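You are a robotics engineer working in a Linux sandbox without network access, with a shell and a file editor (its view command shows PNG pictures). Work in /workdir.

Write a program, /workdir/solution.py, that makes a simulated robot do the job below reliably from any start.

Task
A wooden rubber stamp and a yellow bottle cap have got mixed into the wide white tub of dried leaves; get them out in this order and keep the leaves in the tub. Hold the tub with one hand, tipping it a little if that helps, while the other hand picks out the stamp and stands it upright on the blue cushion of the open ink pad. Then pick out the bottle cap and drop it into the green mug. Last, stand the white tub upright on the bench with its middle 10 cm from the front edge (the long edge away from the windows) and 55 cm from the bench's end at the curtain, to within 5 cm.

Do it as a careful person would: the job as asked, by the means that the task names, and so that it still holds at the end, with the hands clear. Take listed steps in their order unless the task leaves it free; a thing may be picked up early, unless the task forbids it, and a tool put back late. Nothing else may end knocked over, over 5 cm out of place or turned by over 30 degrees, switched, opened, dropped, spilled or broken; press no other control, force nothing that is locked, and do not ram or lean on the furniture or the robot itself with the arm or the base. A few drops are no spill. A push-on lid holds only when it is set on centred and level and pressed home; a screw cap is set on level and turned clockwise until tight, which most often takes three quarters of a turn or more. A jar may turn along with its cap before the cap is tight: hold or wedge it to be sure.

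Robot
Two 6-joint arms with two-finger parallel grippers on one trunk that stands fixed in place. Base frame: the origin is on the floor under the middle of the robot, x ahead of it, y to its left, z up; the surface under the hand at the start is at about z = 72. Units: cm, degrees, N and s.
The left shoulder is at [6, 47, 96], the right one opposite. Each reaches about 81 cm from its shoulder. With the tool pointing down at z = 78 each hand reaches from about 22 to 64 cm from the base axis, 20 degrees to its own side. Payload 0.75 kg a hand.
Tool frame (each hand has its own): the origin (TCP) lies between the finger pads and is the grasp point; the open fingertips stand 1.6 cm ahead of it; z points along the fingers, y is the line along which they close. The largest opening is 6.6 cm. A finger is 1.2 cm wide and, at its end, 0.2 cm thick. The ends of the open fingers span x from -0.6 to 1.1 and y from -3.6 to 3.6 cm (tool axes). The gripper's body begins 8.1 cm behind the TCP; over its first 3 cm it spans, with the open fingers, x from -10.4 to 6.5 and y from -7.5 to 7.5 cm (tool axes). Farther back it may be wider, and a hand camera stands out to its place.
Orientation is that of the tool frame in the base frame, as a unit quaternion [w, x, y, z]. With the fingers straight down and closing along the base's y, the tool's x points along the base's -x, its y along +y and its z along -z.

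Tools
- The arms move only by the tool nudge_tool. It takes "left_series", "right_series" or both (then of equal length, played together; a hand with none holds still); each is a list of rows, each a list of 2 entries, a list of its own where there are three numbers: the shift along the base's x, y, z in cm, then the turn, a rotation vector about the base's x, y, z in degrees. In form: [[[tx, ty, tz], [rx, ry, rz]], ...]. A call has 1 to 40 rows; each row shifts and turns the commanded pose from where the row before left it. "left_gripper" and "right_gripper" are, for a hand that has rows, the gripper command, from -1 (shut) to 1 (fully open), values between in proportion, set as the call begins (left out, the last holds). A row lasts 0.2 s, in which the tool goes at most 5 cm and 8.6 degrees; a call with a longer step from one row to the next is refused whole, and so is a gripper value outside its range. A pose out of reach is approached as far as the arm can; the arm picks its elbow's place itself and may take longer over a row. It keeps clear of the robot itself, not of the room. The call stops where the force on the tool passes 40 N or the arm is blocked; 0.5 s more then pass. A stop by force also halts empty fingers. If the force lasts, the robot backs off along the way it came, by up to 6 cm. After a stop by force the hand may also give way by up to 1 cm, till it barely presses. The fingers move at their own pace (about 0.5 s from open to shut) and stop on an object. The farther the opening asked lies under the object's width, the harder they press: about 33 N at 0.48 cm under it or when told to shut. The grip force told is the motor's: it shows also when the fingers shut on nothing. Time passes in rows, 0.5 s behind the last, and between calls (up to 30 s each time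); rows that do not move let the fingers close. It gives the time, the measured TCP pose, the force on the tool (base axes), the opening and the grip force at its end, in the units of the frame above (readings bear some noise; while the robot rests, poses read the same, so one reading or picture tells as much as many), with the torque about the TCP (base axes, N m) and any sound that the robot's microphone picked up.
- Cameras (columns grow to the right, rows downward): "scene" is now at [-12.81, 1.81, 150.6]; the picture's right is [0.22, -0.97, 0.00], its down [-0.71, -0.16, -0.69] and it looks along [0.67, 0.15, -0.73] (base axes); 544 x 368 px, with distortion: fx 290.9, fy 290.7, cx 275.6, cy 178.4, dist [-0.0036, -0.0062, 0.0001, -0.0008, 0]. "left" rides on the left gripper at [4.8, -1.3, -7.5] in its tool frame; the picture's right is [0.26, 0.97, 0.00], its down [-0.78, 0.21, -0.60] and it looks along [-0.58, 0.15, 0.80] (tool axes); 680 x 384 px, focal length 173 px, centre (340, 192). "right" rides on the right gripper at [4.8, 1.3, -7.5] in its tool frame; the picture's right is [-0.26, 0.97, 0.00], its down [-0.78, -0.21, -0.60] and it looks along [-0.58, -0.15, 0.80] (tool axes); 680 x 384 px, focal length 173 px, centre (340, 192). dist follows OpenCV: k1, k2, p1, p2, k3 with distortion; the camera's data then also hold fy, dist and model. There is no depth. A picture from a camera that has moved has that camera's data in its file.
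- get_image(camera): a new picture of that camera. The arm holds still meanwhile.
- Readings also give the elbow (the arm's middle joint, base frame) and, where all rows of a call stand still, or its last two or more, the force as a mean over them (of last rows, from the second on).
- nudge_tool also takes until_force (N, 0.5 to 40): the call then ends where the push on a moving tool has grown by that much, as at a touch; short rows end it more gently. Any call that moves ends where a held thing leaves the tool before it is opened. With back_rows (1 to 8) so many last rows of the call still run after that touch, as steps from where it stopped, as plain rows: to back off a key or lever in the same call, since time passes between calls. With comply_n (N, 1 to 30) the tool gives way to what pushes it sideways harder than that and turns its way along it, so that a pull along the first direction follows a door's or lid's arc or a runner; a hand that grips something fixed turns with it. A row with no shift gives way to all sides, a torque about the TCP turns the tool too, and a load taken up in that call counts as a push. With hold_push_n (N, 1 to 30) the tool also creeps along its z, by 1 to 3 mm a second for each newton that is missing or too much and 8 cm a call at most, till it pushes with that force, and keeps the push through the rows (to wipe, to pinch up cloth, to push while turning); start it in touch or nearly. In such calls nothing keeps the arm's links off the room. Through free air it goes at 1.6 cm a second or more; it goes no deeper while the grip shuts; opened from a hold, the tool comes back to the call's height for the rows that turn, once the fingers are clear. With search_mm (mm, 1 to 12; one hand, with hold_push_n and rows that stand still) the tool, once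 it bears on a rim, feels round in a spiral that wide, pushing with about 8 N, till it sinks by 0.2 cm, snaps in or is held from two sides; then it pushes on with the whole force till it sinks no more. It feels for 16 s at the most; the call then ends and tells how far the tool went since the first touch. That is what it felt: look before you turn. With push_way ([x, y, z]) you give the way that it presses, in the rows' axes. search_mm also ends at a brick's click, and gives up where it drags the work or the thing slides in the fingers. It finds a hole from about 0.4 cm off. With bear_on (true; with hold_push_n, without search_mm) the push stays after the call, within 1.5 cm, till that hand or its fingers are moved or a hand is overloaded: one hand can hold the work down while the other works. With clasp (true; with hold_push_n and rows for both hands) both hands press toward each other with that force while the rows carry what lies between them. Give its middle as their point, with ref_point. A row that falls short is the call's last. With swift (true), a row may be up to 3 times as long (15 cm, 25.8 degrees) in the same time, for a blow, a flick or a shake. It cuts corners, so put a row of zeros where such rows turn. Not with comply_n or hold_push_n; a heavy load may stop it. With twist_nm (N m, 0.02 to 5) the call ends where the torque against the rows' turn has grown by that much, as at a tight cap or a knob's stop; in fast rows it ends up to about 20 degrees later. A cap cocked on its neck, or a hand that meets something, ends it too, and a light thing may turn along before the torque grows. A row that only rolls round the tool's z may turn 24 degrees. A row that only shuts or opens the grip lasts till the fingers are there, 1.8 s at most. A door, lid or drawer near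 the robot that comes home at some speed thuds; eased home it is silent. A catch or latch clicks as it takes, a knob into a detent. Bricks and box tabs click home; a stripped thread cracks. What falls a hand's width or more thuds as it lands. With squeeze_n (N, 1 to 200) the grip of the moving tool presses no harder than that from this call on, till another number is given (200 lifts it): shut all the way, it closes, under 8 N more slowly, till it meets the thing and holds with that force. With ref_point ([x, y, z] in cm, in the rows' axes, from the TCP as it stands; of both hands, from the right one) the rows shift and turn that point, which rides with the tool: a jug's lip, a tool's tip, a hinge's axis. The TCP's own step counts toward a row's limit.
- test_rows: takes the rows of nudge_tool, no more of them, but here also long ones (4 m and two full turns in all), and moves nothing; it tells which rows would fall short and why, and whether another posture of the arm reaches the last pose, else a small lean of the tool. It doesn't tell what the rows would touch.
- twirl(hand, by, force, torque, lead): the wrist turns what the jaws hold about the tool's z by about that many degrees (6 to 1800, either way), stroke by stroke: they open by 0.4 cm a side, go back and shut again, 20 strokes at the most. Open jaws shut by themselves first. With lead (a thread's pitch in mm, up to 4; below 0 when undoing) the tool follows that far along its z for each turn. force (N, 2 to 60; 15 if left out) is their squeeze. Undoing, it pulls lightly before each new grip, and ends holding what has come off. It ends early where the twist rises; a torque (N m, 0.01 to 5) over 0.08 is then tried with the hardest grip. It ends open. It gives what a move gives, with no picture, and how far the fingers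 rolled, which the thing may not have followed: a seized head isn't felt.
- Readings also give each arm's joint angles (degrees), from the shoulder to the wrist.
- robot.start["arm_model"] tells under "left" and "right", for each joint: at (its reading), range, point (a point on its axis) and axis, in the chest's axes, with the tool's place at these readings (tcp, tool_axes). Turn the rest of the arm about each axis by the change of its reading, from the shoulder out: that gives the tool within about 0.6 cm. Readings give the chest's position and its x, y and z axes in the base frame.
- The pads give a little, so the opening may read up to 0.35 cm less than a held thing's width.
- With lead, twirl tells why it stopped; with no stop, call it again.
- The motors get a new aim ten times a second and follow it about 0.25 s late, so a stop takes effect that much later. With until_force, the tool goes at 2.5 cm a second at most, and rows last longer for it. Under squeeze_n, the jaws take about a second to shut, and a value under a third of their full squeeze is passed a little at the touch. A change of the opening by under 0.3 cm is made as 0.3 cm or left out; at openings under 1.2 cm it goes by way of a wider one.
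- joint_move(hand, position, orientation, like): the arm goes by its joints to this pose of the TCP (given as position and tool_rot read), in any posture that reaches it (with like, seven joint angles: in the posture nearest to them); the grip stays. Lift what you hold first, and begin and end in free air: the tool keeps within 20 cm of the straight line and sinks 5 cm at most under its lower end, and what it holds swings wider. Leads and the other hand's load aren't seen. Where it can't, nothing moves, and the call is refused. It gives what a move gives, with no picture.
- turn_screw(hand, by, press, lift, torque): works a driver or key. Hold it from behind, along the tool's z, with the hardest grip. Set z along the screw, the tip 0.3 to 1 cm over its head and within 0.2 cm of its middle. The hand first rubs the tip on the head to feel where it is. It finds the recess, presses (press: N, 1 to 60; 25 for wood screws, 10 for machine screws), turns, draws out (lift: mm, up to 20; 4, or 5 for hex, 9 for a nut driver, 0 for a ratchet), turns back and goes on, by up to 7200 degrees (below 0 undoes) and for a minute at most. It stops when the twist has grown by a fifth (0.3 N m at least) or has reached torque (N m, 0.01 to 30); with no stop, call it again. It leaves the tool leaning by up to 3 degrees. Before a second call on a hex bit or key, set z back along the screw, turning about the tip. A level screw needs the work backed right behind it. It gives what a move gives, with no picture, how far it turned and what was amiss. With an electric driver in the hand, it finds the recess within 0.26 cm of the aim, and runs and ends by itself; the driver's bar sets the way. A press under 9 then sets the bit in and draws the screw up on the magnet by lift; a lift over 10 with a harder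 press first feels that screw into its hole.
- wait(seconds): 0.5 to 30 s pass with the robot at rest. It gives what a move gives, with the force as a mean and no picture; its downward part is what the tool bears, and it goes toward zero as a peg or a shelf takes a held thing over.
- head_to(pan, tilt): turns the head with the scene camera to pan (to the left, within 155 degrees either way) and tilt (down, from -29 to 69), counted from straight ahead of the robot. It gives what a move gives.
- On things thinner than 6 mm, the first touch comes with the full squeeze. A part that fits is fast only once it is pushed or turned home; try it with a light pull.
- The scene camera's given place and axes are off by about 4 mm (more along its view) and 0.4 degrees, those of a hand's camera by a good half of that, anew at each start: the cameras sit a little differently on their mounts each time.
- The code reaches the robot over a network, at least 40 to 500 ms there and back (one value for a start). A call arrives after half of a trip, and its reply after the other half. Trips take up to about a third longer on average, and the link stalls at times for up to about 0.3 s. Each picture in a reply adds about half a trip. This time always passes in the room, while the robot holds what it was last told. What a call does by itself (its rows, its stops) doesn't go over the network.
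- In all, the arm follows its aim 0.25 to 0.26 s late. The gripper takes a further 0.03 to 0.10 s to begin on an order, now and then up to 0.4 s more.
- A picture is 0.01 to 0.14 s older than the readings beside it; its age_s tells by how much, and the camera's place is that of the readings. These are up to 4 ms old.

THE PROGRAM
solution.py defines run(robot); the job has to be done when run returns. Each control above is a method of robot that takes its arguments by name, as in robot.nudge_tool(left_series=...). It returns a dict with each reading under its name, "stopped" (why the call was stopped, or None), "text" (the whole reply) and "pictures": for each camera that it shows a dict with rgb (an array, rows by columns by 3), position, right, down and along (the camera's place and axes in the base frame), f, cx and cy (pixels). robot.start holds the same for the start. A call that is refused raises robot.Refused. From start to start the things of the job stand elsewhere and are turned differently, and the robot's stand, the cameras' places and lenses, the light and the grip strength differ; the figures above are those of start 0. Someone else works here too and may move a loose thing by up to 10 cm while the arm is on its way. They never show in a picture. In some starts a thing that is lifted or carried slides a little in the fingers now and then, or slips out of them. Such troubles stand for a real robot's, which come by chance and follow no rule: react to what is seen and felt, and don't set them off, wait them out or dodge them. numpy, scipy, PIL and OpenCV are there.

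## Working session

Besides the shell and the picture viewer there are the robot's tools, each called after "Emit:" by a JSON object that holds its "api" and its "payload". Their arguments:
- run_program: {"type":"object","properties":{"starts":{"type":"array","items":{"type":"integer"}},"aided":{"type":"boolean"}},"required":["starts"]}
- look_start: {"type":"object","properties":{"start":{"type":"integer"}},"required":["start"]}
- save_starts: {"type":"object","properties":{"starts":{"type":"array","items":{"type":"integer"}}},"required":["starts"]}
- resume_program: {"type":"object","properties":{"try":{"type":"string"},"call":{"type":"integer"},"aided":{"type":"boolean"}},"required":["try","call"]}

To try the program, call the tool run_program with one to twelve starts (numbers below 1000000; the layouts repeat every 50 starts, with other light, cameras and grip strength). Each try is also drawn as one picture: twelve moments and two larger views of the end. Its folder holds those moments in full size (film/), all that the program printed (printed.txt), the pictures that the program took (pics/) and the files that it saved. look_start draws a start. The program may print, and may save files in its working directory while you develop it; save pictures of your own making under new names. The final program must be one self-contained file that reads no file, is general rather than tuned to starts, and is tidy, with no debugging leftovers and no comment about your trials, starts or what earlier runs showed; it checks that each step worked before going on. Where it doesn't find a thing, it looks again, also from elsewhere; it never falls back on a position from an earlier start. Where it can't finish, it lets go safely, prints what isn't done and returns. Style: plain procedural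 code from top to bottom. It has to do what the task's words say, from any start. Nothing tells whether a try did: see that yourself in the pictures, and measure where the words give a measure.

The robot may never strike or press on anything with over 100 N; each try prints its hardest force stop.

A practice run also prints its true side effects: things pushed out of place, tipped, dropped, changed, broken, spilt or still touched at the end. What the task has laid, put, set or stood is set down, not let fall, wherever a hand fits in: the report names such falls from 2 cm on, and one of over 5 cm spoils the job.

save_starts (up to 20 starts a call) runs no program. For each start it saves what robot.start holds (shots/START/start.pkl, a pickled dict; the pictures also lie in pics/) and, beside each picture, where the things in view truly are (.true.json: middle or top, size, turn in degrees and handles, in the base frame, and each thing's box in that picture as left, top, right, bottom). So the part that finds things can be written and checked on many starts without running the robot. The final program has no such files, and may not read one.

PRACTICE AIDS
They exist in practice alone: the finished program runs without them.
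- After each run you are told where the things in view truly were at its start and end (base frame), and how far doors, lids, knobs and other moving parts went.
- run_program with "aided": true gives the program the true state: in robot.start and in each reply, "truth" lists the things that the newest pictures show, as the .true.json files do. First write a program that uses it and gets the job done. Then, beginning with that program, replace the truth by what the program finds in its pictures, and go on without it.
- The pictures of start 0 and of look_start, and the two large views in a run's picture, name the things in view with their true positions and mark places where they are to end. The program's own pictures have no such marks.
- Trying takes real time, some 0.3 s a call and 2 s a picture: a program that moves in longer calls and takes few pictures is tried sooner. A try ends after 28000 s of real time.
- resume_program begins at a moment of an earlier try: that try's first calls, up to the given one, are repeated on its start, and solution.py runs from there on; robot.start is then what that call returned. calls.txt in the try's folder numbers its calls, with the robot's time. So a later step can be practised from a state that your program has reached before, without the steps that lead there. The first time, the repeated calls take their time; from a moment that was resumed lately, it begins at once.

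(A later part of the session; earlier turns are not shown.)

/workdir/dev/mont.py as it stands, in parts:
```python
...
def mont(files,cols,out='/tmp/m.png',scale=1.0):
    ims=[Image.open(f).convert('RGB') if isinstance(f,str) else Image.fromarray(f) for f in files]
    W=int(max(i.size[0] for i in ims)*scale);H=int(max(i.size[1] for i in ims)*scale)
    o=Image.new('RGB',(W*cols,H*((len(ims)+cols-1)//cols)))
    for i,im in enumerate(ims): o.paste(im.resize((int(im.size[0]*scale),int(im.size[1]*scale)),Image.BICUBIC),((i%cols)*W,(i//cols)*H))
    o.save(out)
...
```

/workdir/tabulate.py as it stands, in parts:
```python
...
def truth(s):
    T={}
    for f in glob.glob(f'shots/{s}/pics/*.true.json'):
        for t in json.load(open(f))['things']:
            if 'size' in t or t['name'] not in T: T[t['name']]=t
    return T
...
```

```bash
cd /workdir && ls -la . dev && cat dev/base.py dev/cam.py dev/rim0.py
```

```text
.:
total 40
drwxr-xr-x  7 agent agent 4096 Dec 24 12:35 .
drwxr-xr-x 22 root  root  4096 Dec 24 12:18 ..
drwxr-xr-x  2 agent agent 4096 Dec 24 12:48 dev
drwxr-xr-x  2 agent agent 4096 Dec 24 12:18 pics
drwxr-xr-x  8 agent agent 4096 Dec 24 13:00 runs
drwxr-xr-x 42 agent agent 4096 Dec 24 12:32 shots
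-rw-r--r--  1 agent agent 8040 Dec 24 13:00 solution.py
drwxr-xr-x  3 agent agent 4096 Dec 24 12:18 start0
-rw-r--r--  1 agent agent  716 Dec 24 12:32 tabulate.py

dev:
total 40
drwxr-xr-x 2 agent agent 4096 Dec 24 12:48 .
drwxr-xr-x 7 agent agent 4096 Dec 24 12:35 ..
-rw-r--r-- 1 agent agent 1277 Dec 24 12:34 base.py
-rw-r--r-- 1 agent agent  388 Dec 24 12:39 cam.py
-rw-r--r-- 1 agent agent 5532 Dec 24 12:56 geom0.py
-rw-r--r-- 1 agent agent  269 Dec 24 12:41 hand.py
-rw-r--r-- 1 agent agent  566 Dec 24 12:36 mont.py
-rw-r--r-- 1 agent agent 1985 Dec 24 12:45 rim0.py
-rw-r--r-- 1 agent agent  303 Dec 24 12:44 showlog.py
import numpy as np, pickle
from scipy.spatial.transform import Rotation as Rot
def rot_of(q): return Rot.from_quat([q[1],q[2],q[3],q[0]]).as_matrix()
def pose(st,h): return np.array(st[h+'_position'],float), rot_of(st[h+'_tool_rot'])
def frame(z,y):
    z=np.array(z,float); z/=np.linalg.norm(z); y=np.array(y,float); y-=z*(y@z); y/=np.linalg.norm(y)
    return np.column_stack([np.cross(y,z),y,z])
def rows_to(p0,R0,p1,R1,step=3.0,ang=7.0,n=None):
    rv=Rot.from_matrix(R1@R0.T).as_rotvec(degrees=True); d=np.array(p1,float)-p0
    n=n or int(max(1,np.ceil(np.linalg.norm(d)/step),np.ceil(np.linalg.norm(rv)/ang)))
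    return [[(d/n).tolist(),(rv/n).tolist()] for _ in range(n)]
class S: pass
def go(robot,h,p,R,**k):
    p0,R0=pose(S.st,h)
    rows=rows_to(p0,R0,p,R)
    S.st=robot.nudge_tool(**{h+'_series':rows},**k)
    p2,R2=pose(S.st,h)
    print('go',h,np.round(p,1),'err',np.round(p2-p,2),np.round(Rot.from_matrix(R2@R.T).as_rotvec(degrees=True),1),S.st['stopped'],'F',S.st[h+'_force'],'t',S.st['time_s'],list(S.st.get('pictures',{})))
LOG=[]
def snap(robot,c,tag=''):
    r=robot.get_image(camera=c)
    LOG.append((tag,c,r['pictures'][c],{k:v for k,v in S.st.items() if k not in('pictures','text')}))
    return r
def dump(): pickle.dump(LOG,open('log.pkl','wb'))
import numpy as np
def project(pic,P):
    P=np.atleast_2d(P)-pic['position']
    z=P@pic['along']; x=P@pic['right']/z; y=P@pic['down']/z
    if 'dist' in pic:
        k1,k2,p1,p2,k3=pic['dist']; r2=x*x+y*y; g=1+k1*r2+k2*r2**2+k3*r2**3
        x,y=x*g+2*p1*x*y+p2*(r2+2*x*x),y*g+p1*(r2+2*y*y)+2*p2*x*y
    return np.column_stack([pic['f']*x+pic['cx'],pic.get('fy',pic['f'])*y+pic['cy']])
import numpy as np, cv2
from scipy.optimize import least_squares
from scipy.spatial.transform import Rotation as Rot
from cam import project
def sample(img,uv):
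    uv=uv.astype(np.float32)
    sh=uv.shape[:-1]; uv=uv.reshape(-1,2); n=len(uv); m=(n+999)//1000*1000
    u=np.zeros((m,2),np.float32); u[:n]=uv; u=u.reshape(-1,1000,2)
    return cv2.remap(img,u[...,0],u[...,1],cv2.INTER_LINEAR,borderValue=0).reshape((m,)+img.shape[2:])[:n].reshape(sh+img.shape[2:])
def proj(pic,P):
    return project(pic,P.reshape(-1,3)).reshape(P.shape[:-1]+(2,))
A=np.linspace(0,2*np.pi,90,endpoint=False); RING=np.column_stack([np.cos(A),np.sin(A),0*A])
def fit_rim(pic,c0,r=5.9,span=5,tilt_sigma=5.):
    g=pic['rgb'].min(2).astype(np.float32)
    th=cv2.GaussianBlur(cv2.morphologyEx(g,cv2.MORPH_TOPHAT,np.ones((13,13))),(0,0),1.5)
    v=c0-pic['position']; d=np.linalg.norm(v); v/=d
    a=np.cross(v,[1,0,0.1]); a/=np.linalg.norm(a); b=np.cross(v,a)
    s=np.arange(-span,span+.01,0.25)
    G=np.array([c0+i*a+j*b+k*v for i in s for j in s for k in (-1.5,-.75,0,.75,1.5)])
    sc=np.sqrt(sample(th,proj(pic,G[:,None]+RING[::2]*(r-.2)))).mean(1)
    c=G[sc.argmax()]
    x=np.r_[c,0,0]
    def ring(x,rr): return x[:3]+Rot.from_rotvec([x[3],x[4],0],degrees=True).apply(RING*rr)
    for w in (7,4,2.5,2):
        u=proj(pic,ring(x,r)); t=np.roll(u,-1,0)-np.roll(u,1,0); n=np.column_stack([t[:,1],-t[:,0]]); n/=np.linalg.norm(n,axis=1)[:,None]
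        n*=np.sign(((u-u.mean(0))*n).sum())
        k=np.arange(-w,w+.01,.25)
        P=u[:,None]+k[None,:,None]*n[:,None]
        lo=sample(g,P-n[:,None]*.8); hi=sample(g,P+n[:,None]*.8)
        gr=lo-hi
        i=gr.argmax(1); j=np.arange(len(u)); ok=(gr[j,i]>10)&(i>0)&(i<len(k)-1)&(lo[j,i]>90)
        e=P[j,i]
        f=lambda x: np.r_[((proj(pic,ring(x,r))-e)*n).sum(1)[ok]/0.4,x[3:]/tilt_sigma]
        res=least_squares(f,x,loss='cauchy'); x=res.x
    rr=res.fun[:-2]*.4
    return x,e[ok],(np.abs(rr)<0.8).mean()*ok.mean(),np.median(np.abs(rr))
```

```bash
cd /workdir && cat dev/geom0.py && cat dev/mont.py dev/showlog.py tabulate.py && cat solution.py | head -80
```

```text
import numpy as np
from scipy.spatial.transform import Rotation as Rot
UP=np.array([0,0,1.])
SHOULDER={'left':np.array([6,47,96.]),'right':np.array([6,-47,96.])}
L1,L2,L3=30.59,30.0,19.97
def turn(axis,deg):
    a=np.radians(np.asarray(deg,float)); c,s=np.cos(a),np.sin(a)
    M=np.zeros(a.shape+(3,3)); i,j,k={'x':(1,2,0),'y':(2,0,1),'z':(0,1,2)}[axis]
    M[...,i,i]=M[...,j,j]=c; M[...,j,i]=s; M[...,i,j]=-s; M[...,k,k]=1
    return M
def heading(deg):
    a=np.radians(np.asarray(deg,float)); return np.stack([np.cos(a),np.sin(a),0*a],-1)
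def ik(h,p,R):
    w=p-L3*R[...,2]-SHOULDER[h]; D=np.linalg.norm(w,axis=-1)
    az=np.degrees(np.arctan2(w[...,1],w[...,0])); line=np.degrees(np.arccos(w[...,2]/D))
    d=np.minimum(D,L1+L2-1e-3)
    a1=line-np.degrees(np.arccos((L1**2+d*d-L2**2)/(2*L1*d))); a2=line+np.degrees(np.arccos((L2**2+d*d-L1**2)/(2*L2*d)))
    M=np.swapaxes(turn('z',az)@turn('y',a2),-1,-2)@R
    q=np.degrees([np.arctan2(M[...,1,2],M[...,0,2]),np.arccos(np.clip(M[...,2,2],-1,1)),np.arctan2(M[...,2,1],-M[...,2,0])])
    return np.stack([az,a1,a2,*q],-1),D
def over(x): return np.maximum(x,0)
def strain(h,p,R):
    q,D=ik(h,p,R)
    return over(D-55)**2/6+over(28-q[...,4])**2/60+over(q[...,4]-110)**2/50+over(abs(q[...,3])-120)**2/300+over(abs(q[...,5])-150)**2/80+over(q[...,1]-72)**2/20
BOXES=np.array([[[-3.6,-7.5,-11.6],[2.6,7.5,-8.1]],[[2,-2.6,-9.5],[6.5,2.6,-7]],[[-10.4,-2.3,-14.5],[-2,2.3,-8.1]],[[-3.3,-3.3,-23],[3.3,3.3,-11.6]]])
def finger_pts(w):
    s=np.array([0,1,2,3,4,5,6,6.7,8.2,9.7]); hw=np.interp(s,[0,6.7,9.7],[.6,2.8,2.1]); th=np.interp(s,[0,6.7,9.7],[.2,2.5,2.7])
    return np.array([[.25+a*hw[i],b*(w/2+c*th[i]),1.6-s[i]] for i in range(len(s)) for a in(-1,1) for b in(-1,1) for c in(0,1)])
def body_pts():
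    out=[]
    for lo,hi in BOXES:
        n=np.ceil((hi-lo)/3.8).astype(int)+1
        G=np.stack(np.meshgrid(*[np.linspace(lo[k],hi[k],n[k]) for k in range(3)]),-1).reshape(-1,3)
        out.append(G[((G==lo)|(G==hi)).sum(1)>=2])
    return np.vstack(out)
BODY=body_pts()
def box_d(P,lo,hi):
    e=np.maximum(lo-P,P-hi); return np.sqrt((over(e)**2).sum(-1))+np.minimum(e.max(-1),0)
def hand_d(P,w):
    s=1.6-P[...,2]
    e=np.stack([(abs(P[...,0]-.25)-np.minimum(.6+.33*s,2.8))*.95,(abs(P[...,1])-w/2-np.minimum(.2+.345*s,2.7))*.95,-s,s-9.7],-1)
    d=np.sqrt((over(e)**2).sum(-1))+np.minimum(e.max(-1),0)
    for lo,hi in BOXES: d=np.minimum(d,box_d(P,lo,hi))
    return d
def place(P,p,R): return P@np.swapaxes(R,-1,-2)+p[...,None,:]
def gap(pa,Ra,wa,pb,Rb,wb):
    A=(place(np.vstack([finger_pts(wa)[::1],BODY]),pa,Ra)-pb[...,None,:])@Rb
    B=(place(np.vstack([finger_pts(wb)[::1],BODY]),pb,Rb)-pa[...,None,:])@Ra
    return np.minimum(hand_d(A,wb).min(-1),hand_d(B,wa).min(-1))
def tub_d(P,c):
    r=np.hypot(P[...,0]-c[...,None,0],P[...,1]-c[...,None,1]); h=P[...,2]-77.6
    return np.hypot(over(abs(r-5.65-.225*np.minimum(h,0))*.975-.25),over(h))+np.minimum(np.maximum(abs(r-5.65-.225*h)-.25,h),0)
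def pinch(c,phi,a,flip,depth=1.9):
    F=turn('z',phi)@turn('y',12.5)
    R=F@turn('x',a)@turn('y',180)@turn('z',90+180*flip)
    tip=c+heading(phi)*5.65-F[...,2]*depth
    return tip-1.6*R[...,2],R
def aim(az,tilt,roll): return turn('z',az)@turn('y',180-np.asarray(tilt))@turn('z',roll)
def cem(cost,lo,hi,n=1500,it=9,seed=0):
    rng=np.random.default_rng(seed); lo,hi=np.array(lo,float),np.array(hi,float)
    X=rng.uniform(lo,hi,(4*n,len(lo))); c=cost(X)
    for k in range(it):
        i=np.argsort(c)[:max(8,int(100*.7**k))]; E,ce=X[i],c[i]
        Y=np.clip(E[rng.integers(len(E),size=n//2)]+rng.normal(size=(n//2,len(lo)))*(hi-lo)*.08*.72**k,lo,hi)
        X=np.vstack([E,Y]); c=np.r_[ce,cost(Y)]
    return X[c.argmin()],c.min()
BOX={h:np.array([[[-3.2,-7.4,-11.2],[2.2,7.4,-8.0]],[[2.2,min(.4*s,2.6*s),-9],[6.5,max(.4*s,2.6*s),-6.8]],[[-11.3,-2.3,-14],[-3.2,2.3,-8.1]],[[-3.2,-3.2,-23],[3.2,3.2,-11.2]]]) for h,s in (('left',-1),('right',1))}
def body_pts2(B):
    out=[]
    for lo,hi in B:
        n=np.ceil((hi-lo)/2.5).astype(int)+1
        G=np.stack(np.meshgrid(*[np.linspace(lo[k],hi[k],n[k]) for k in range(3)]),-1).reshape(-1,3)
        out.append(G[((G==lo)|(G==hi)).sum(1)>=2])
    return np.vstack(out)
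BODY2={h:body_pts2(BOX[h]) for h in BOX}
def hand_d2(P,w,h):
    s=1.6-P[...,2]; y=abs(P[...,1])-w/2
    e=np.stack([(abs(P[...,0]-.1)-np.minimum(.6+.33*s,2.8))*.95,np.maximum((y-np.minimum(.2+.345*s,2.7))*.95,-y),np.maximum(-s,s-9.7)],-1)
    d=np.sqrt((over(e)**2).sum(-1))+np.minimum(e.max(-1),0)
    for lo,hi in BOX[h]: d=np.minimum(d,box_d(P,lo,hi))
    return d
def gap2(ha,pa,Ra,wa,hb,pb,Rb,wb,show=False):
    PA=np.vstack([finger_pts(wa),BODY2[ha]]); PB=np.vstack([finger_pts(wb),BODY2[hb]])
    A=(place(PA,pa,Ra)-pb[...,None,:])@Rb
    B=(place(PB,pb,Rb)-pa[...,None,:])@Ra
    da,db=hand_d2(A,wb,hb),hand_d2(B,wa,ha)
    if show:
        for i in np.argsort(da[0])[:3]: print('     holder pt',PA[i],'in picker',A[0,i],round(da[0,i],2))
        for i in np.argsort(db[0])[:3]: print('     picker pt',PB[i],'in holder',B[0,i],round(db[0,i],2))
    return np.minimum(da.min(-1),db.min(-1))
def pinch2(c,phi,a,flip,depth):
    # depth: of the lower corner of the fingertip
    r=np.radians(abs(a)); back=depth/np.tan(np.radians(72)-r); fore=1.2*np.cos(r)
    F=turn('z',phi)@turn('y',12.5)
    R=F@turn('x',a)@turn('y',180)@turn('z',90+180*flip)
    sag=(back+fore)**2/44
    tip=c+heading(phi)*(5.65-sag/2)[...,None]-F[...,2]*(depth-.6*np.sin(r))[...,None]+F[...,1]*(np.sign(a)*back/2)[...,None]
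    return tip-1.6*R[...,2],R,.5+sag
import sys
from PIL import Image
def mont(files,cols,out='/tmp/m.png',scale=1.0):
    ims=[Image.open(f).convert('RGB') if isinstance(f,str) else Image.fromarray(f) for f in files]
    W=int(max(i.size[0] for i in ims)*scale);H=int(max(i.size[1] for i in ims)*scale)
    o=Image.new('RGB',(W*cols,H*((len(ims)+cols-1)//cols)))
    for i,im in enumerate(ims): o.paste(im.resize((int(im.size[0]*scale),int(im.size[1]*scale)),Image.BICUBIC),((i%cols)*W,(i//cols)*H))
    o.save(out)
if __name__=='__main__': mont(sys.argv[3:],int(sys.argv[1]),scale=float(sys.argv[2]))
import sys,pickle; sys.path.insert(0,'/workdir/dev')
from mont import mont
L=pickle.load(open(sys.argv[1]+'/log.pkl','rb'))
idx=eval(sys.argv[2])
for i in idx:
    tag,c,pic,st=L[i]; print(i,tag,c,st.get(c+'_joint angles'))
mont([L[i][2]['rgb'] for i in idx],int(sys.argv[3]) if len(sys.argv)>3 else 2)
import json,glob,pickle,os
import numpy as np
def truth(s):
    T={}
    for f in glob.glob(f'shots/{s}/pics/*.true.json'):
        for t in json.load(open(f))['things']:
            if 'size' in t or t['name'] not in T: T[t['name']]=t
    return T
if __name__=='__main__':
  for s in sorted(int(x) for x in os.listdir('shots')):
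    T=truth(s)
    d=pickle.load(open(f'shots/{s}/start.pkl','rb'))
    tub=np.array(T['leaf tub']['centre'][:2])
    def f(n):
        t=T.get(n)
        if t is None: return n+' -'
        p=np.array(t.get('centre',t.get('top'))[:2])-tub
        return f"{n[:3]} {p[0]:.1f},{p[1]:.1f} y{t.get('yaw'):.0f}"
    print(s,tub,' | '.join(f(n) for n in ['rubber stamp','lid','pad','mug']))
import numpy as np, pickle
from scipy.spatial.transform import Rotation as Rot
def rot_of(q): return Rot.from_quat([q[1],q[2],q[3],q[0]]).as_matrix()
def pose(st,h): return np.array(st[h+'_position'],float), rot_of(st[h+'_tool_rot'])
def frame(z,y):
    z=np.array(z,float); z/=np.linalg.norm(z); y=np.array(y,float); y-=z*(y@z); y/=np.linalg.norm(y)
    return np.column_stack([np.cross(y,z),y,z])
def rows_to(p0,R0,p1,R1,step=3.0,ang=7.0,n=None):
    rv=Rot.from_matrix(R1@R0.T).as_rotvec(degrees=True); d=np.array(p1,float)-p0
    n=n or int(max(1,np.ceil(np.linalg.norm(d)/step),np.ceil(np.linalg.norm(rv)/ang)))
    return [[(d/n).tolist(),(rv/n).tolist()] for _ in range(n)]
class S: pass
def go(robot,h,p,R,**k):
    p0,R0=pose(S.st,h)
    rows=rows_to(p0,R0,p,R)
    S.st=robot.nudge_tool(**{h+'_series':rows},**k)
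    p2,R2=pose(S.st,h)
    print('go',h,np.round(p,1),'err',np.round(p2-p,2),np.round(Rot.from_matrix(R2@R.T).as_rotvec(degrees=True),1),S.st['stopped'],'F',S.st[h+'_force'],'t',S.st['time_s'],list(S.st.get('pictures',{})))
LOG=[]
def snap(robot,c,tag=''):
    r=robot.get_image(camera=c)
    LOG.append((tag,c,r['pictures'][c],{k:v for k,v in S.st.items() if k not in('pictures','text')}))
    return r
def dump(): pickle.dump(LOG,open('log.pkl','wb'))
import numpy as np
from scipy.spatial.transform import Rotation as Rot
UP=np.array([0,0,1.])
SHOULDER={'left':np.array([6,47,96.]),'right':np.array([6,-47,96.])}
L1,L2,L3=30.59,30.0,19.97
def turn(axis,deg):
    a=np.radians(np.asarray(deg,float)); c,s=np.cos(a),np.sin(a)
    M=np.zeros(a.shape+(3,3)); i,j,k={'x':(1,2,0),'y':(2,0,1),'z':(0,1,2)}[axis]
    M[...,i,i]=M[...,j,j]=c; M[...,j,i]=s; M[...,i,j]=-s; M[...,k,k]=1
    return M
def heading(deg):
    a=np.radians(np.asarray(deg,float)); return np.stack([np.cos(a),np.sin(a),0*a],-1)
def ik(h,p,R):
    w=p-L3*R[...,2]-SHOULDER[h]; D=np.linalg.norm(w,axis=-1)
    az=np.degrees(np.arctan2(w[...,1],w[...,0])); line=np.degrees(np.arccos(w[...,2]/D))
    d=np.minimum(D,L1+L2-1e-3)
    a1=line-np.degrees(np.arccos((L1**2+d*d-L2**2)/(2*L1*d))); a2=line+np.degrees(np.arccos((L2**2+d*d-L1**2)/(2*L2*d)))
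    M=np.swapaxes(turn('z',az)@turn('y',a2),-1,-2)@R
    q=np.degrees([np.arctan2(M[...,1,2],M[...,0,2]),np.arccos(np.clip(M[...,2,2],-1,1)),np.arctan2(M[...,2,1],-M[...,2,0])])
    return np.stack([az,a1,a2,*q],-1),D
def over(x): return np.maximum(x,0)
def strain(h,p,R):
    q,D=ik(h,p,R)
    return over(D-55)**2/6+over(28-q[...,4])**2/60+over(q[...,4]-110)**2/50+over(abs(q[...,3])-120)**2/300+over(abs(q[...,5])-150)**2/80+over(q[...,1]-72)**2/20
BOXES=np.array([[[-3.6,-7.5,-11.6],[2.6,7.5,-8.1]],[[2,-2.6,-9.5],[6.5,2.6,-7]],[[-10.4,-2.3,-14.5],[-2,2.3,-8.1]],[[-3.3,-3.3,-23],[3.3,3.3,-11.6]]])
def finger_pts(w):
    s=np.array([0,1,2,3,4,5,6,6.7,8.2,9.7]); hw=np.interp(s,[0,6.7,9.7],[.6,2.8,2.1]); th=np.interp(s,[0,6.7,9.7],[.2,2.5,2.7])
    return np.array([[.25+a*hw[i],b*(w/2+c*th[i]),1.6-s[i]] for i in range(len(s)) for a in(-1,1) for b in(-1,1) for c in(0,1)])
def body_pts():
    out=[]
    for lo,hi in BOXES:
        n=np.ceil((hi-lo)/3.8).astype(int)+1
        G=np.stack(np.meshgrid(*[np.linspace(lo[k],hi[k],n[k]) for k in range(3)]),-1).reshape(-1,3)
        out.append(G[((G==lo)|(G==hi)).sum(1)>=2])
    return np.vstack(out)
BODY=body_pts()
def box_d(P,lo,hi):
    e=np.maximum(lo-P,P-hi); return np.sqrt((over(e)**2).sum(-1))+np.minimum(e.max(-1),0)
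def hand_d(P,w):
    s=1.6-P[...,2]
    e=np.stack([(abs(P[...,0]-.25)-np.minimum(.6+.33*s,2.8))*.95,(abs(P[...,1])-w/2-np.minimum(.2+.345*s,2.7))*.95,-s,s-9.7],-1)
    d=np.sqrt((over(e)**2).sum(-1))+np.minimum(e.max(-1),0)
    for lo,hi in BOXES: d=np.minimum(d,box_d(P,lo,hi))
    return d
def place(P,p,R): return P@np.swapaxes(R,-1,-2)+p[...,None,:]
def gap(pa,Ra,wa,pb,Rb,wb):
    A=(place(np.vstack([finger_pts(wa)[::1],BODY]),pa,Ra)-pb[...,None,:])@Rb
    B=(place(np.vstack([finger_pts(wb)[::1],BODY]),pb,Rb)-pa[...,None,:])@Ra
    return np.minimum(hand_d(A,wb).min(-1),hand_d(B,wa).min(-1))
def tub_d(P,c):
    r=np.hypot(P[...,0]-c[...,None,0],P[...,1]-c[...,None,1]); h=P[...,2]-77.6
    return np.hypot(over(abs(r-5.65-.225*np.minimum(h,0))*.975-.25),over(h))+np.minimum(np.maximum(abs(r-5.65-.225*h)-.25,h),0)
def pinch(c,phi,a,flip,depth=1.9):
    F=turn('z',phi)@turn('y',12.5)
    R=F@turn('x',a)@turn('y',180)@turn('z',90+180*flip)
    tip=c+heading(phi)*5.65-F[...,2]*depth
```

View /workdir/start0/pics/000_scene.png

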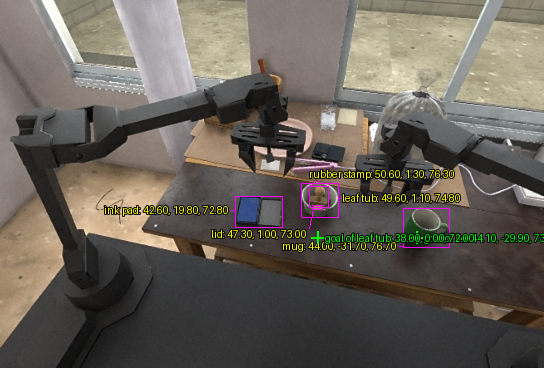

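```bash
cd /workdir && python dev/showlog.py runs/005_start1 "[0,1,2,3,4,5,7,8]" 2; python tabulate.py | head -42
```

```text
0  scene None
1 tub left [53.5, 28.8, 0.0, 86.3, -2.0, 35.7, 4.3]
2 tub left [53.6, 40.4, 0.0, 77.8, -4.1, 31.7, 6.7]
3 tub left [53.5, 40.8, 0.0, 76.9, -2.7, 32.6, -55.0]
4 tub left [53.6, 40.8, 0.0, 77.2, -3.3, 32.5, 66.2]
5 tub left [53.7, 34.5, 0.0, 102.2, -160.1, 7.1, 161.0]
7 pad left [50.2, 12.3, 0.0, 136.8, -175.3, 25.3, 175.4]
8 pad left [45.9, 24.8, 0.0, 104.9, -7.6, 40.6, 31.3]
0 [49.6  1.1] rub 1.0,0.2 y-89 | lid -2.3,-0.1 y-90 | pad -7.5,22.3 y-171 | mug -5.6,-32.8 y-92
1 [44.6 -3.9] rub 1.0,0.2 y-89 | lid -2.3,-0.1 y-90 | pad -5.1,19.9 y-143 | mug -0.9,-30.5 y-76
2 [39.6 -3.9] rub 1.0,0.2 y-89 | lid -2.3,-0.1 y-90 | pad -10.3,26.3 y-36 | mug -2.1,-28.0 y-118
3 [39.6  1.1] rub 1.0,0.2 y-89 | lid -2.3,-0.1 y-90 | pad -9.8,12.8 y-28 | mug -5.1,-23.7 y-105
4 [39.6  1.1] rub 1.0,0.2 y-89 | lid -2.3,-0.1 y-90 | pad -6.5,15.1 y-92 | mug 0.9,-21.0 y-137
5 [39.6  1.1] rub 1.0,0.2 y-89 | lid -2.3,-0.1 y-90 | pad 1.1,21.9 y47 | mug -1.2,-18.8 y-99
6 [49.6 -3.9] rub 1.0,0.2 y-89 | lid -2.3,-0.1 y-90 | pad -3.4,25.0 y135 | mug 0.3,-27.1 y10
7 [44.6  1.1] rub 1.0,0.2 y-89 | lid -2.3,-0.1 y-90 | pad -14.4,21.9 y-15 | mug -16.2,-16.7 y76
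8 [44.6  1.1] rub 1.0,0.2 y-89 | lid -2.3,-0.1 y-90 | pad -7.9,25.7 y-158 | mug 3.7,-15.2 y89
9 [44.6 -3.9] rub 1.0,0.2 y-89 | lid -2.3,-0.1 y-90 | pad -11.5,25.2 y-167 | mug 3.1,-16.5 y34
10 [39.6 -3.9] rub 1.0,0.2 y-89 | lid -2.3,-0.1 y-90 | pad -16.3,15.9 y-63 | mug -15.1,-15.6 y-96
11 [39.6  6.1] rub 1.0,0.2 y-89 | lid -2.3,-0.1 y-90 | pad 1.1,32.5 y79 | mug 4.8,-23.0 y-14
12 [44.6  1.1] rub 1.0,0.2 y-89 | lid -2.3,-0.1 y-90 | pad -9.8,21.0 y34 | mug 4.7,-15.7 y-31
13 [39.6  6.1] rub 1.0,0.2 y-89 | lid -2.3,-0.1 y-90 | pad -0.3,33.0 y148 | mug -1.6,-30.1 y167
14 [39.6  6.1] rub 1.0,0.2 y-89 | lid -2.3,-0.1 y-90 | pad -8.9,15.0 y16 | mug -13.3,-15.6 y142
15 [49.6  6.1] rub 1.0,0.2 y-89 | lid -2.3,-0.1 y-90 | pad -1.4,28.6 y141 | mug -6.8,-23.4 y94
16 [44.6 -3.9] rub 1.0,0.2 y-89 | lid -2.3,-0.1 y-90 | pad -6.0,23.5 y140 | mug -3.3,-17.6 y65
17 [39.6 -3.9] rub 1.0,0.2 y-89 | lid -2.3,-0.1 y-90 | pad -0.5,22.4 y29 | mug 3.0,-23.9 y-24
18 [39.6  6.1] rub 1.0,0.2 y-89 | lid -2.3,-0.1 y-90 | pad -6.4,22.9 y83 | mug 2.0,-23.0 y70
19 [44.6 -3.9] rub 1.0,0.2 y-89 | lid -2.3,-0.1 y-90 | pad -5.7,22.5 y-29 | mug -9.1,-17.3 y-33
20 [44.6  6.1] rub 1.0,0.2 y-89 | lid -2.3,-0.1 y-90 | pad 2.8,30.7 y8 | mug -9.6,-19.8 y139
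21 [49.6  6.1] rub 1.0,0.2 y-89 | lid -2.3,-0.1 y-90 | pad -15.4,22.4 y-49 | mug 4.2,-27.5 y-179
22 [39.6  1.1] rub 1.0,0.2 y-89 | lid -2.3,-0.1 y-90 | pad -14.9,20.9 y-14 | mug -1.4,-23.0 y-9
23 [49.6 -3.9] rub 1.0,0.2 y-89 | lid - | pad -6.7,27.0 y-106 | mug -9.5,-23.0 y-127
24 [44.6  1.1] rub 1.0,0.2 y-89 | lid -2.3,-0.1 y-90 | pad -6.4,19.3 y64 | mug -2.0,-25.2 y120
25 [44.6  6.1] rub 1.0,0.2 y-89 | lid -2.3,-0.1 y-90 | pad 6.2,29.7 y96 | mug 1.1,-17.5 y54
26 [44.6 -3.9] rub 1.0,0.2 y-89 | lid -2.3,-0.1 y-90 | pad -1.2,19.5 y165 | mug -1.8,-21.4 y57
27 [44.6  1.1] rub 1.0,0.2 y-89 | lid -2.3,-0.1 y-90 | pad -15.0,21.4 y-110 | mug -11.3,-16.4 y-15
28 [44.6 -3.9] rub 1.0,0.2 y-89 | lid -2.3,-0.1 y-90 | pad -3.8,23.8 y87 | mug -11.3,-24.5 y-97
29 [39.6  6.1] rub 1.0,0.2 y-89 | lid -2.3,-0.1 y-90 | pad -11.0,15.6 y-34 | mug 2.3,-31.5 y-146
30 [44.6  6.1] rub 1.0,0.2 y-89 | lid -2.3,-0.1 y-90 | pad 4.8,27.1 y154 | mug 2.8,-27.4 y-29
31 [49.6 -3.9] rub 1.0,0.2 y-89 | lid -2.3,-0.1 y-90 | pad 1.2,20.9 y168 | mug 1.8,-26.1 y-15
32 [44.6  1.1] rub 1.0,0.2 y-89 | lid -2.3,-0.1 y-90 | pad -4.0,17.8 y-122 | mug -10.2,-21.6 y-48
33 [44.6  6.1] rub 1.0,0.2 y-89 | lid -2.3,-0.1 y-90 | pad -12.0,11.5 y6 | mug -3.5,-14.4 y11
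34 [44.6  1.1] rub 1.0,0.2 y-89 | lid -2.3,-0.1 y-90 | pad -10.9,29.5 y-54 | mug -0.7,-31.0 y-170
35 [44.6  1.1] rub 1.0,0.2 y-89 | lid -2.3,-0.1 y-90 | pad -1.8,26.8 y112 | mug -2.2,-18.4 y101
36 [44.6  1.1] rub 1.0,0.2 y-89 | lid -2.3,-0.1 y-90 | pad -11.4,22.3 y24 | mug -15.0,-26.0 y159
37 [49.6  1.1] rub 1.0,0.2 y-89 | lid -2.3,-0.1 y-90 | pad -6.1,16.3 y102 | mug -5.2,-24.5 y74
38 [44.6 -3.9] rub 1.0,0.2 y-89 | lid -2.3,-0.1 y-90 | pad -2.6,30.4 y172 | mug -0.6,-17.5 y-164
39 [44.6  1.1] rub 1.0,0.2 y-89 | lid -2.3,-0.1 y-90 | pad -12.8,15.4 y-33 | mug -6.5,-20.9 y39
```

View /tmp/m.png

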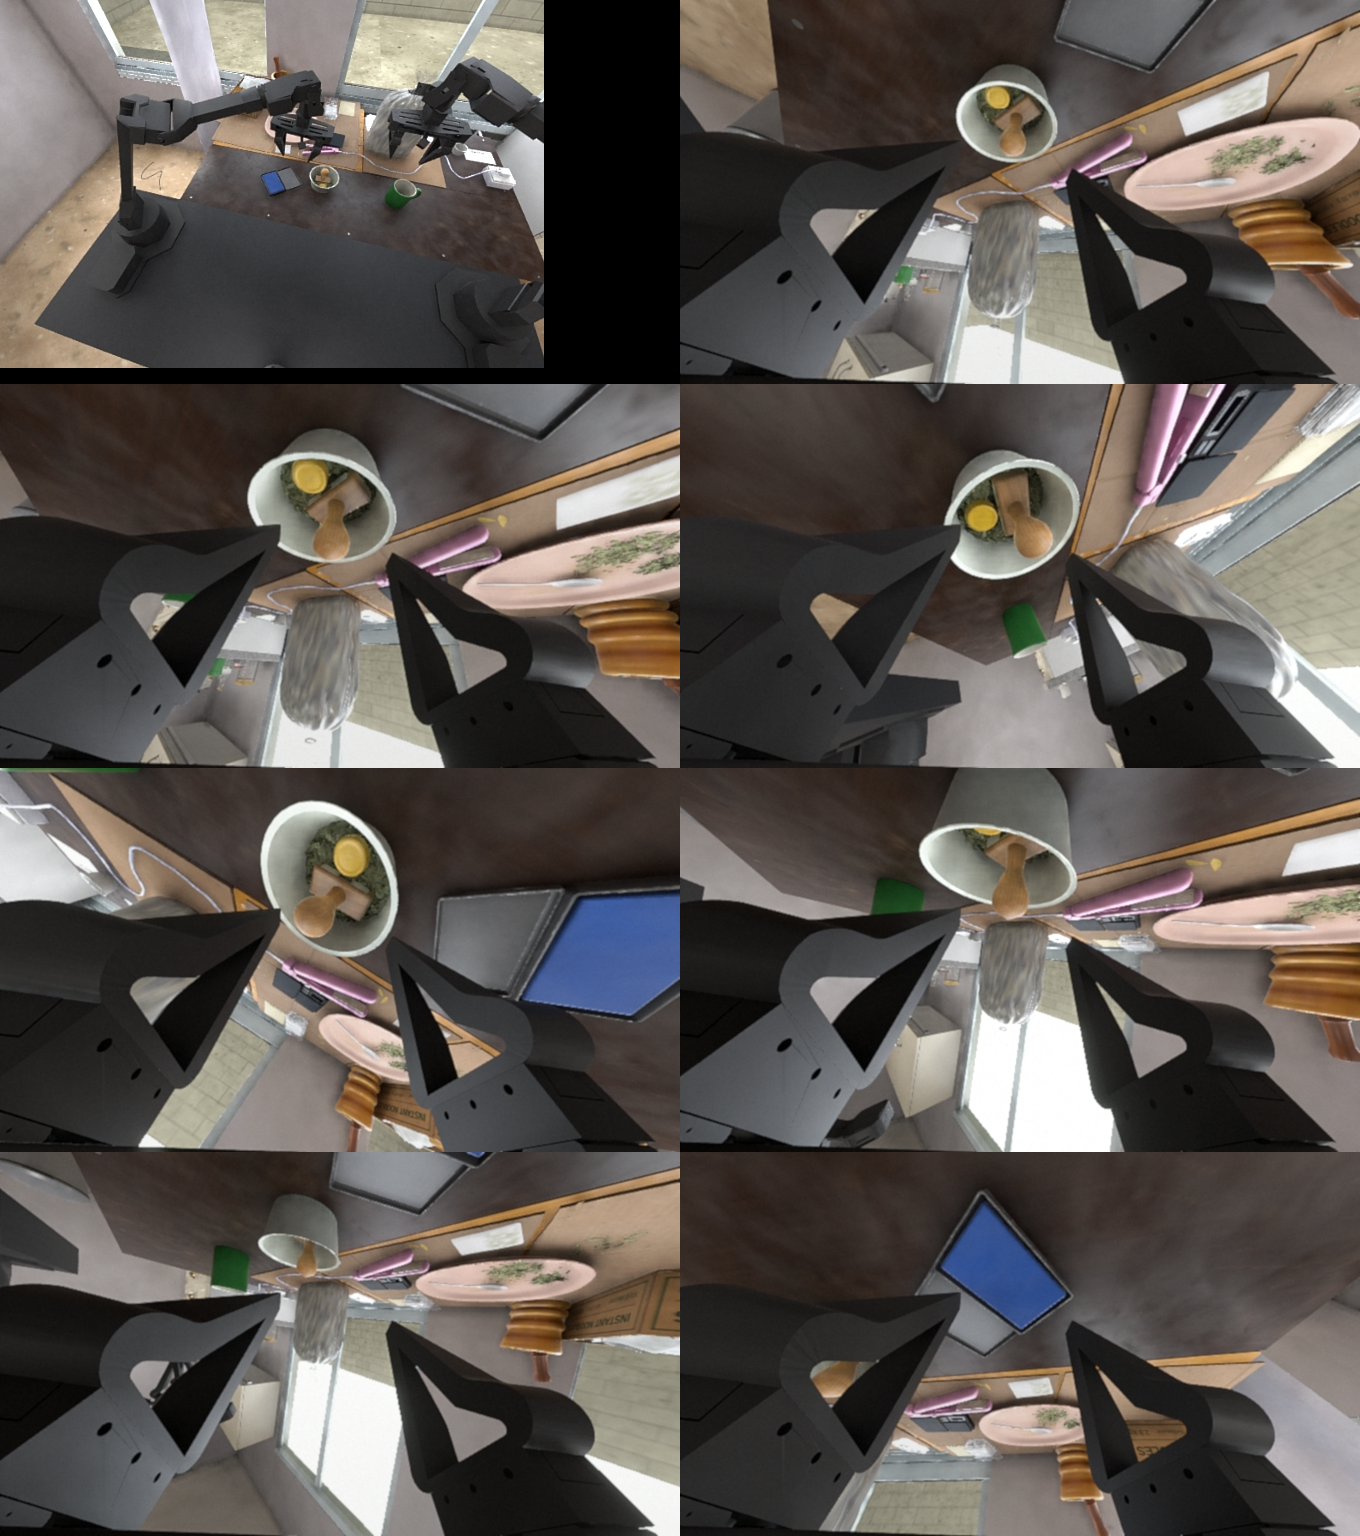

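```bash
cd /workdir && python - <<'E'
import pickle,json,glob,numpy as np
d=pickle.load(open('shots/0/start.pkl','rb'))
for j in d['arm_model']['left']['joints'] if isinstance(d['arm_model']['left'],dict) and 'joints' in d['arm_model']['left'] else [d['arm_model']['left']]: print(j)
from tabulate import truth
for k,v in truth(0).items(): print(k,{a:b for a,b in v.items() if a not in('box','name')})
print(d.keys())
E
cat dev/hand.py; ls runs
```

```text
{'at': [51.2, 13.4, 0.0, 75.64, 0.1, 91.77, 51.14], 'range': [[-175.0, 175.0], [-104.0, 70.0], [0.0, 0.0], [2.0, 178.0], [-175.0, 175.0], [-105.0, 126.0], [-175.0, 175.0]], 'point': [[6.0, 47.0, -4.8], [6.0, 47.0, 0.0], [6.0, 47.0, 0.0], [13.99, 37.07, 27.8], [26.51, 21.48, 28.14], [32.78, 13.69, 28.3], [32.67, 13.79, 17.83]], 'axis': [[0.0, 0.0, -1.0], [0.7794, 0.6265, 0.0], [0.0, 0.0, 0.0], [0.7794, 0.6265, 0.0], [-0.6265, 0.7793, -0.0167], [0.7794, 0.6265, -0.0017], [0.0102, -0.01, 0.9999]], 'slides': [False, False, False, False, False, False, False], 'tcp': [32.58, 13.89, 8.33], 'tool_axes': [[-1.0, 0.0002, 0.0094], [0.0003, 1.0, 0.01], [-0.0094, 0.01, -0.9999]]}
leaf tub {'centre': [49.6, 1.1, 74.8], 'size': [11.8, 11.8, 5.6], 'yaw': -90.0, 'tilt': 0, 'foot_top_z': [72.0, 77.6]}
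rubber stamp {'centre': [50.6, 1.3, 76.3], 'size': [6.2, 3.2, 7.8], 'yaw': -89.0, 'tilt': 0, 'foot_top_z': [72.4, 80.2], 'handles': [[50.6, 1.3, 78.5]]}
pad {'top': [42.1, 23.4, 73.4], 'size': [9.6, 5.8], 'yaw': -171.0}
lid {'centre': [47.3, 1.0, 73.0], 'size': [3.2, 3.2, 1.3], 'yaw': -90.0, 'tilt': 0, 'foot_top_z': [72.4, 73.7]}
mug {'centre': [44.0, -31.7, 76.7], 'size': [11.6, 7.8, 9.5], 'yaw': -92.0, 'tilt': 0, 'foot_top_z': [72.0, 81.5], 'handles': [[43.9, -37.0, 77.5]]}
packing bench {'top': [63.5, -11.0, 72.0], 'size': [130.0, 70.0], 'yaw': -90.0}
ink pad {'centre': [42.6, 19.8, 72.8], 'size': [11.0, 14.4, 1.6], 'yaw': -171.0, 'tilt': 0, 'foot_top_z': [72.0, 73.6]}
dict_keys(['stopped', 'text', 'time_s', 'left_position', 'left_tool_rot', 'left_force', 'left_moment', 'left_width', 'left_grip_force', 'left_joint angles', 'left_elbow', 'right_position', 'right_tool_rot', 'right_force', 'right_moment', 'right_width', 'right_grip_force', 'right_joint angles', 'right_elbow', 'chest position', 'chest axes', 'head pan, tilt', 'pictures', 'arm_model'])
import numpy as np
def finger_pts(w,s):
    out=[]
    for z,x0,x1,y0,y1 in ((1.6,-0.35,0.85,0,0.2),(-5.1,-2.6,3.0,0.3,2.5),(-8.1,-1.9,2.3,0.5,2.7)):
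        out.append([[x0,s*(w/2+y0),z],[x1,s*(w/2+y0),z],[x1,s*(w/2+y1),z],[x0,s*(w/2+y1),z]])
    return np.array(out)
003_start0
004_start0
005_start1
006_start0
007_start0
007_start6
```

```bash
cd /workdir && python - <<'E'
import pickle,sys,numpy as np,cv2
sys.path.insert(0,'dev')
from mont import mont
L=pickle.load(open('runs/005_start1/log.pkl','rb'))
ims=[]
def crop(i,x,y,w=200,h=170): return cv2.resize(L[i][2]['rgb'][y:y+h,x:x+w],None,fx=3.3,fy=3.3,interpolation=cv2.INTER_CUBIC)
ims=[crop(4,230,25),crop(5,220,0),L[9][2]['rgb'],L[13][2]['rgb']]
mont(ims,2)
E
```

```text
(no output)
```

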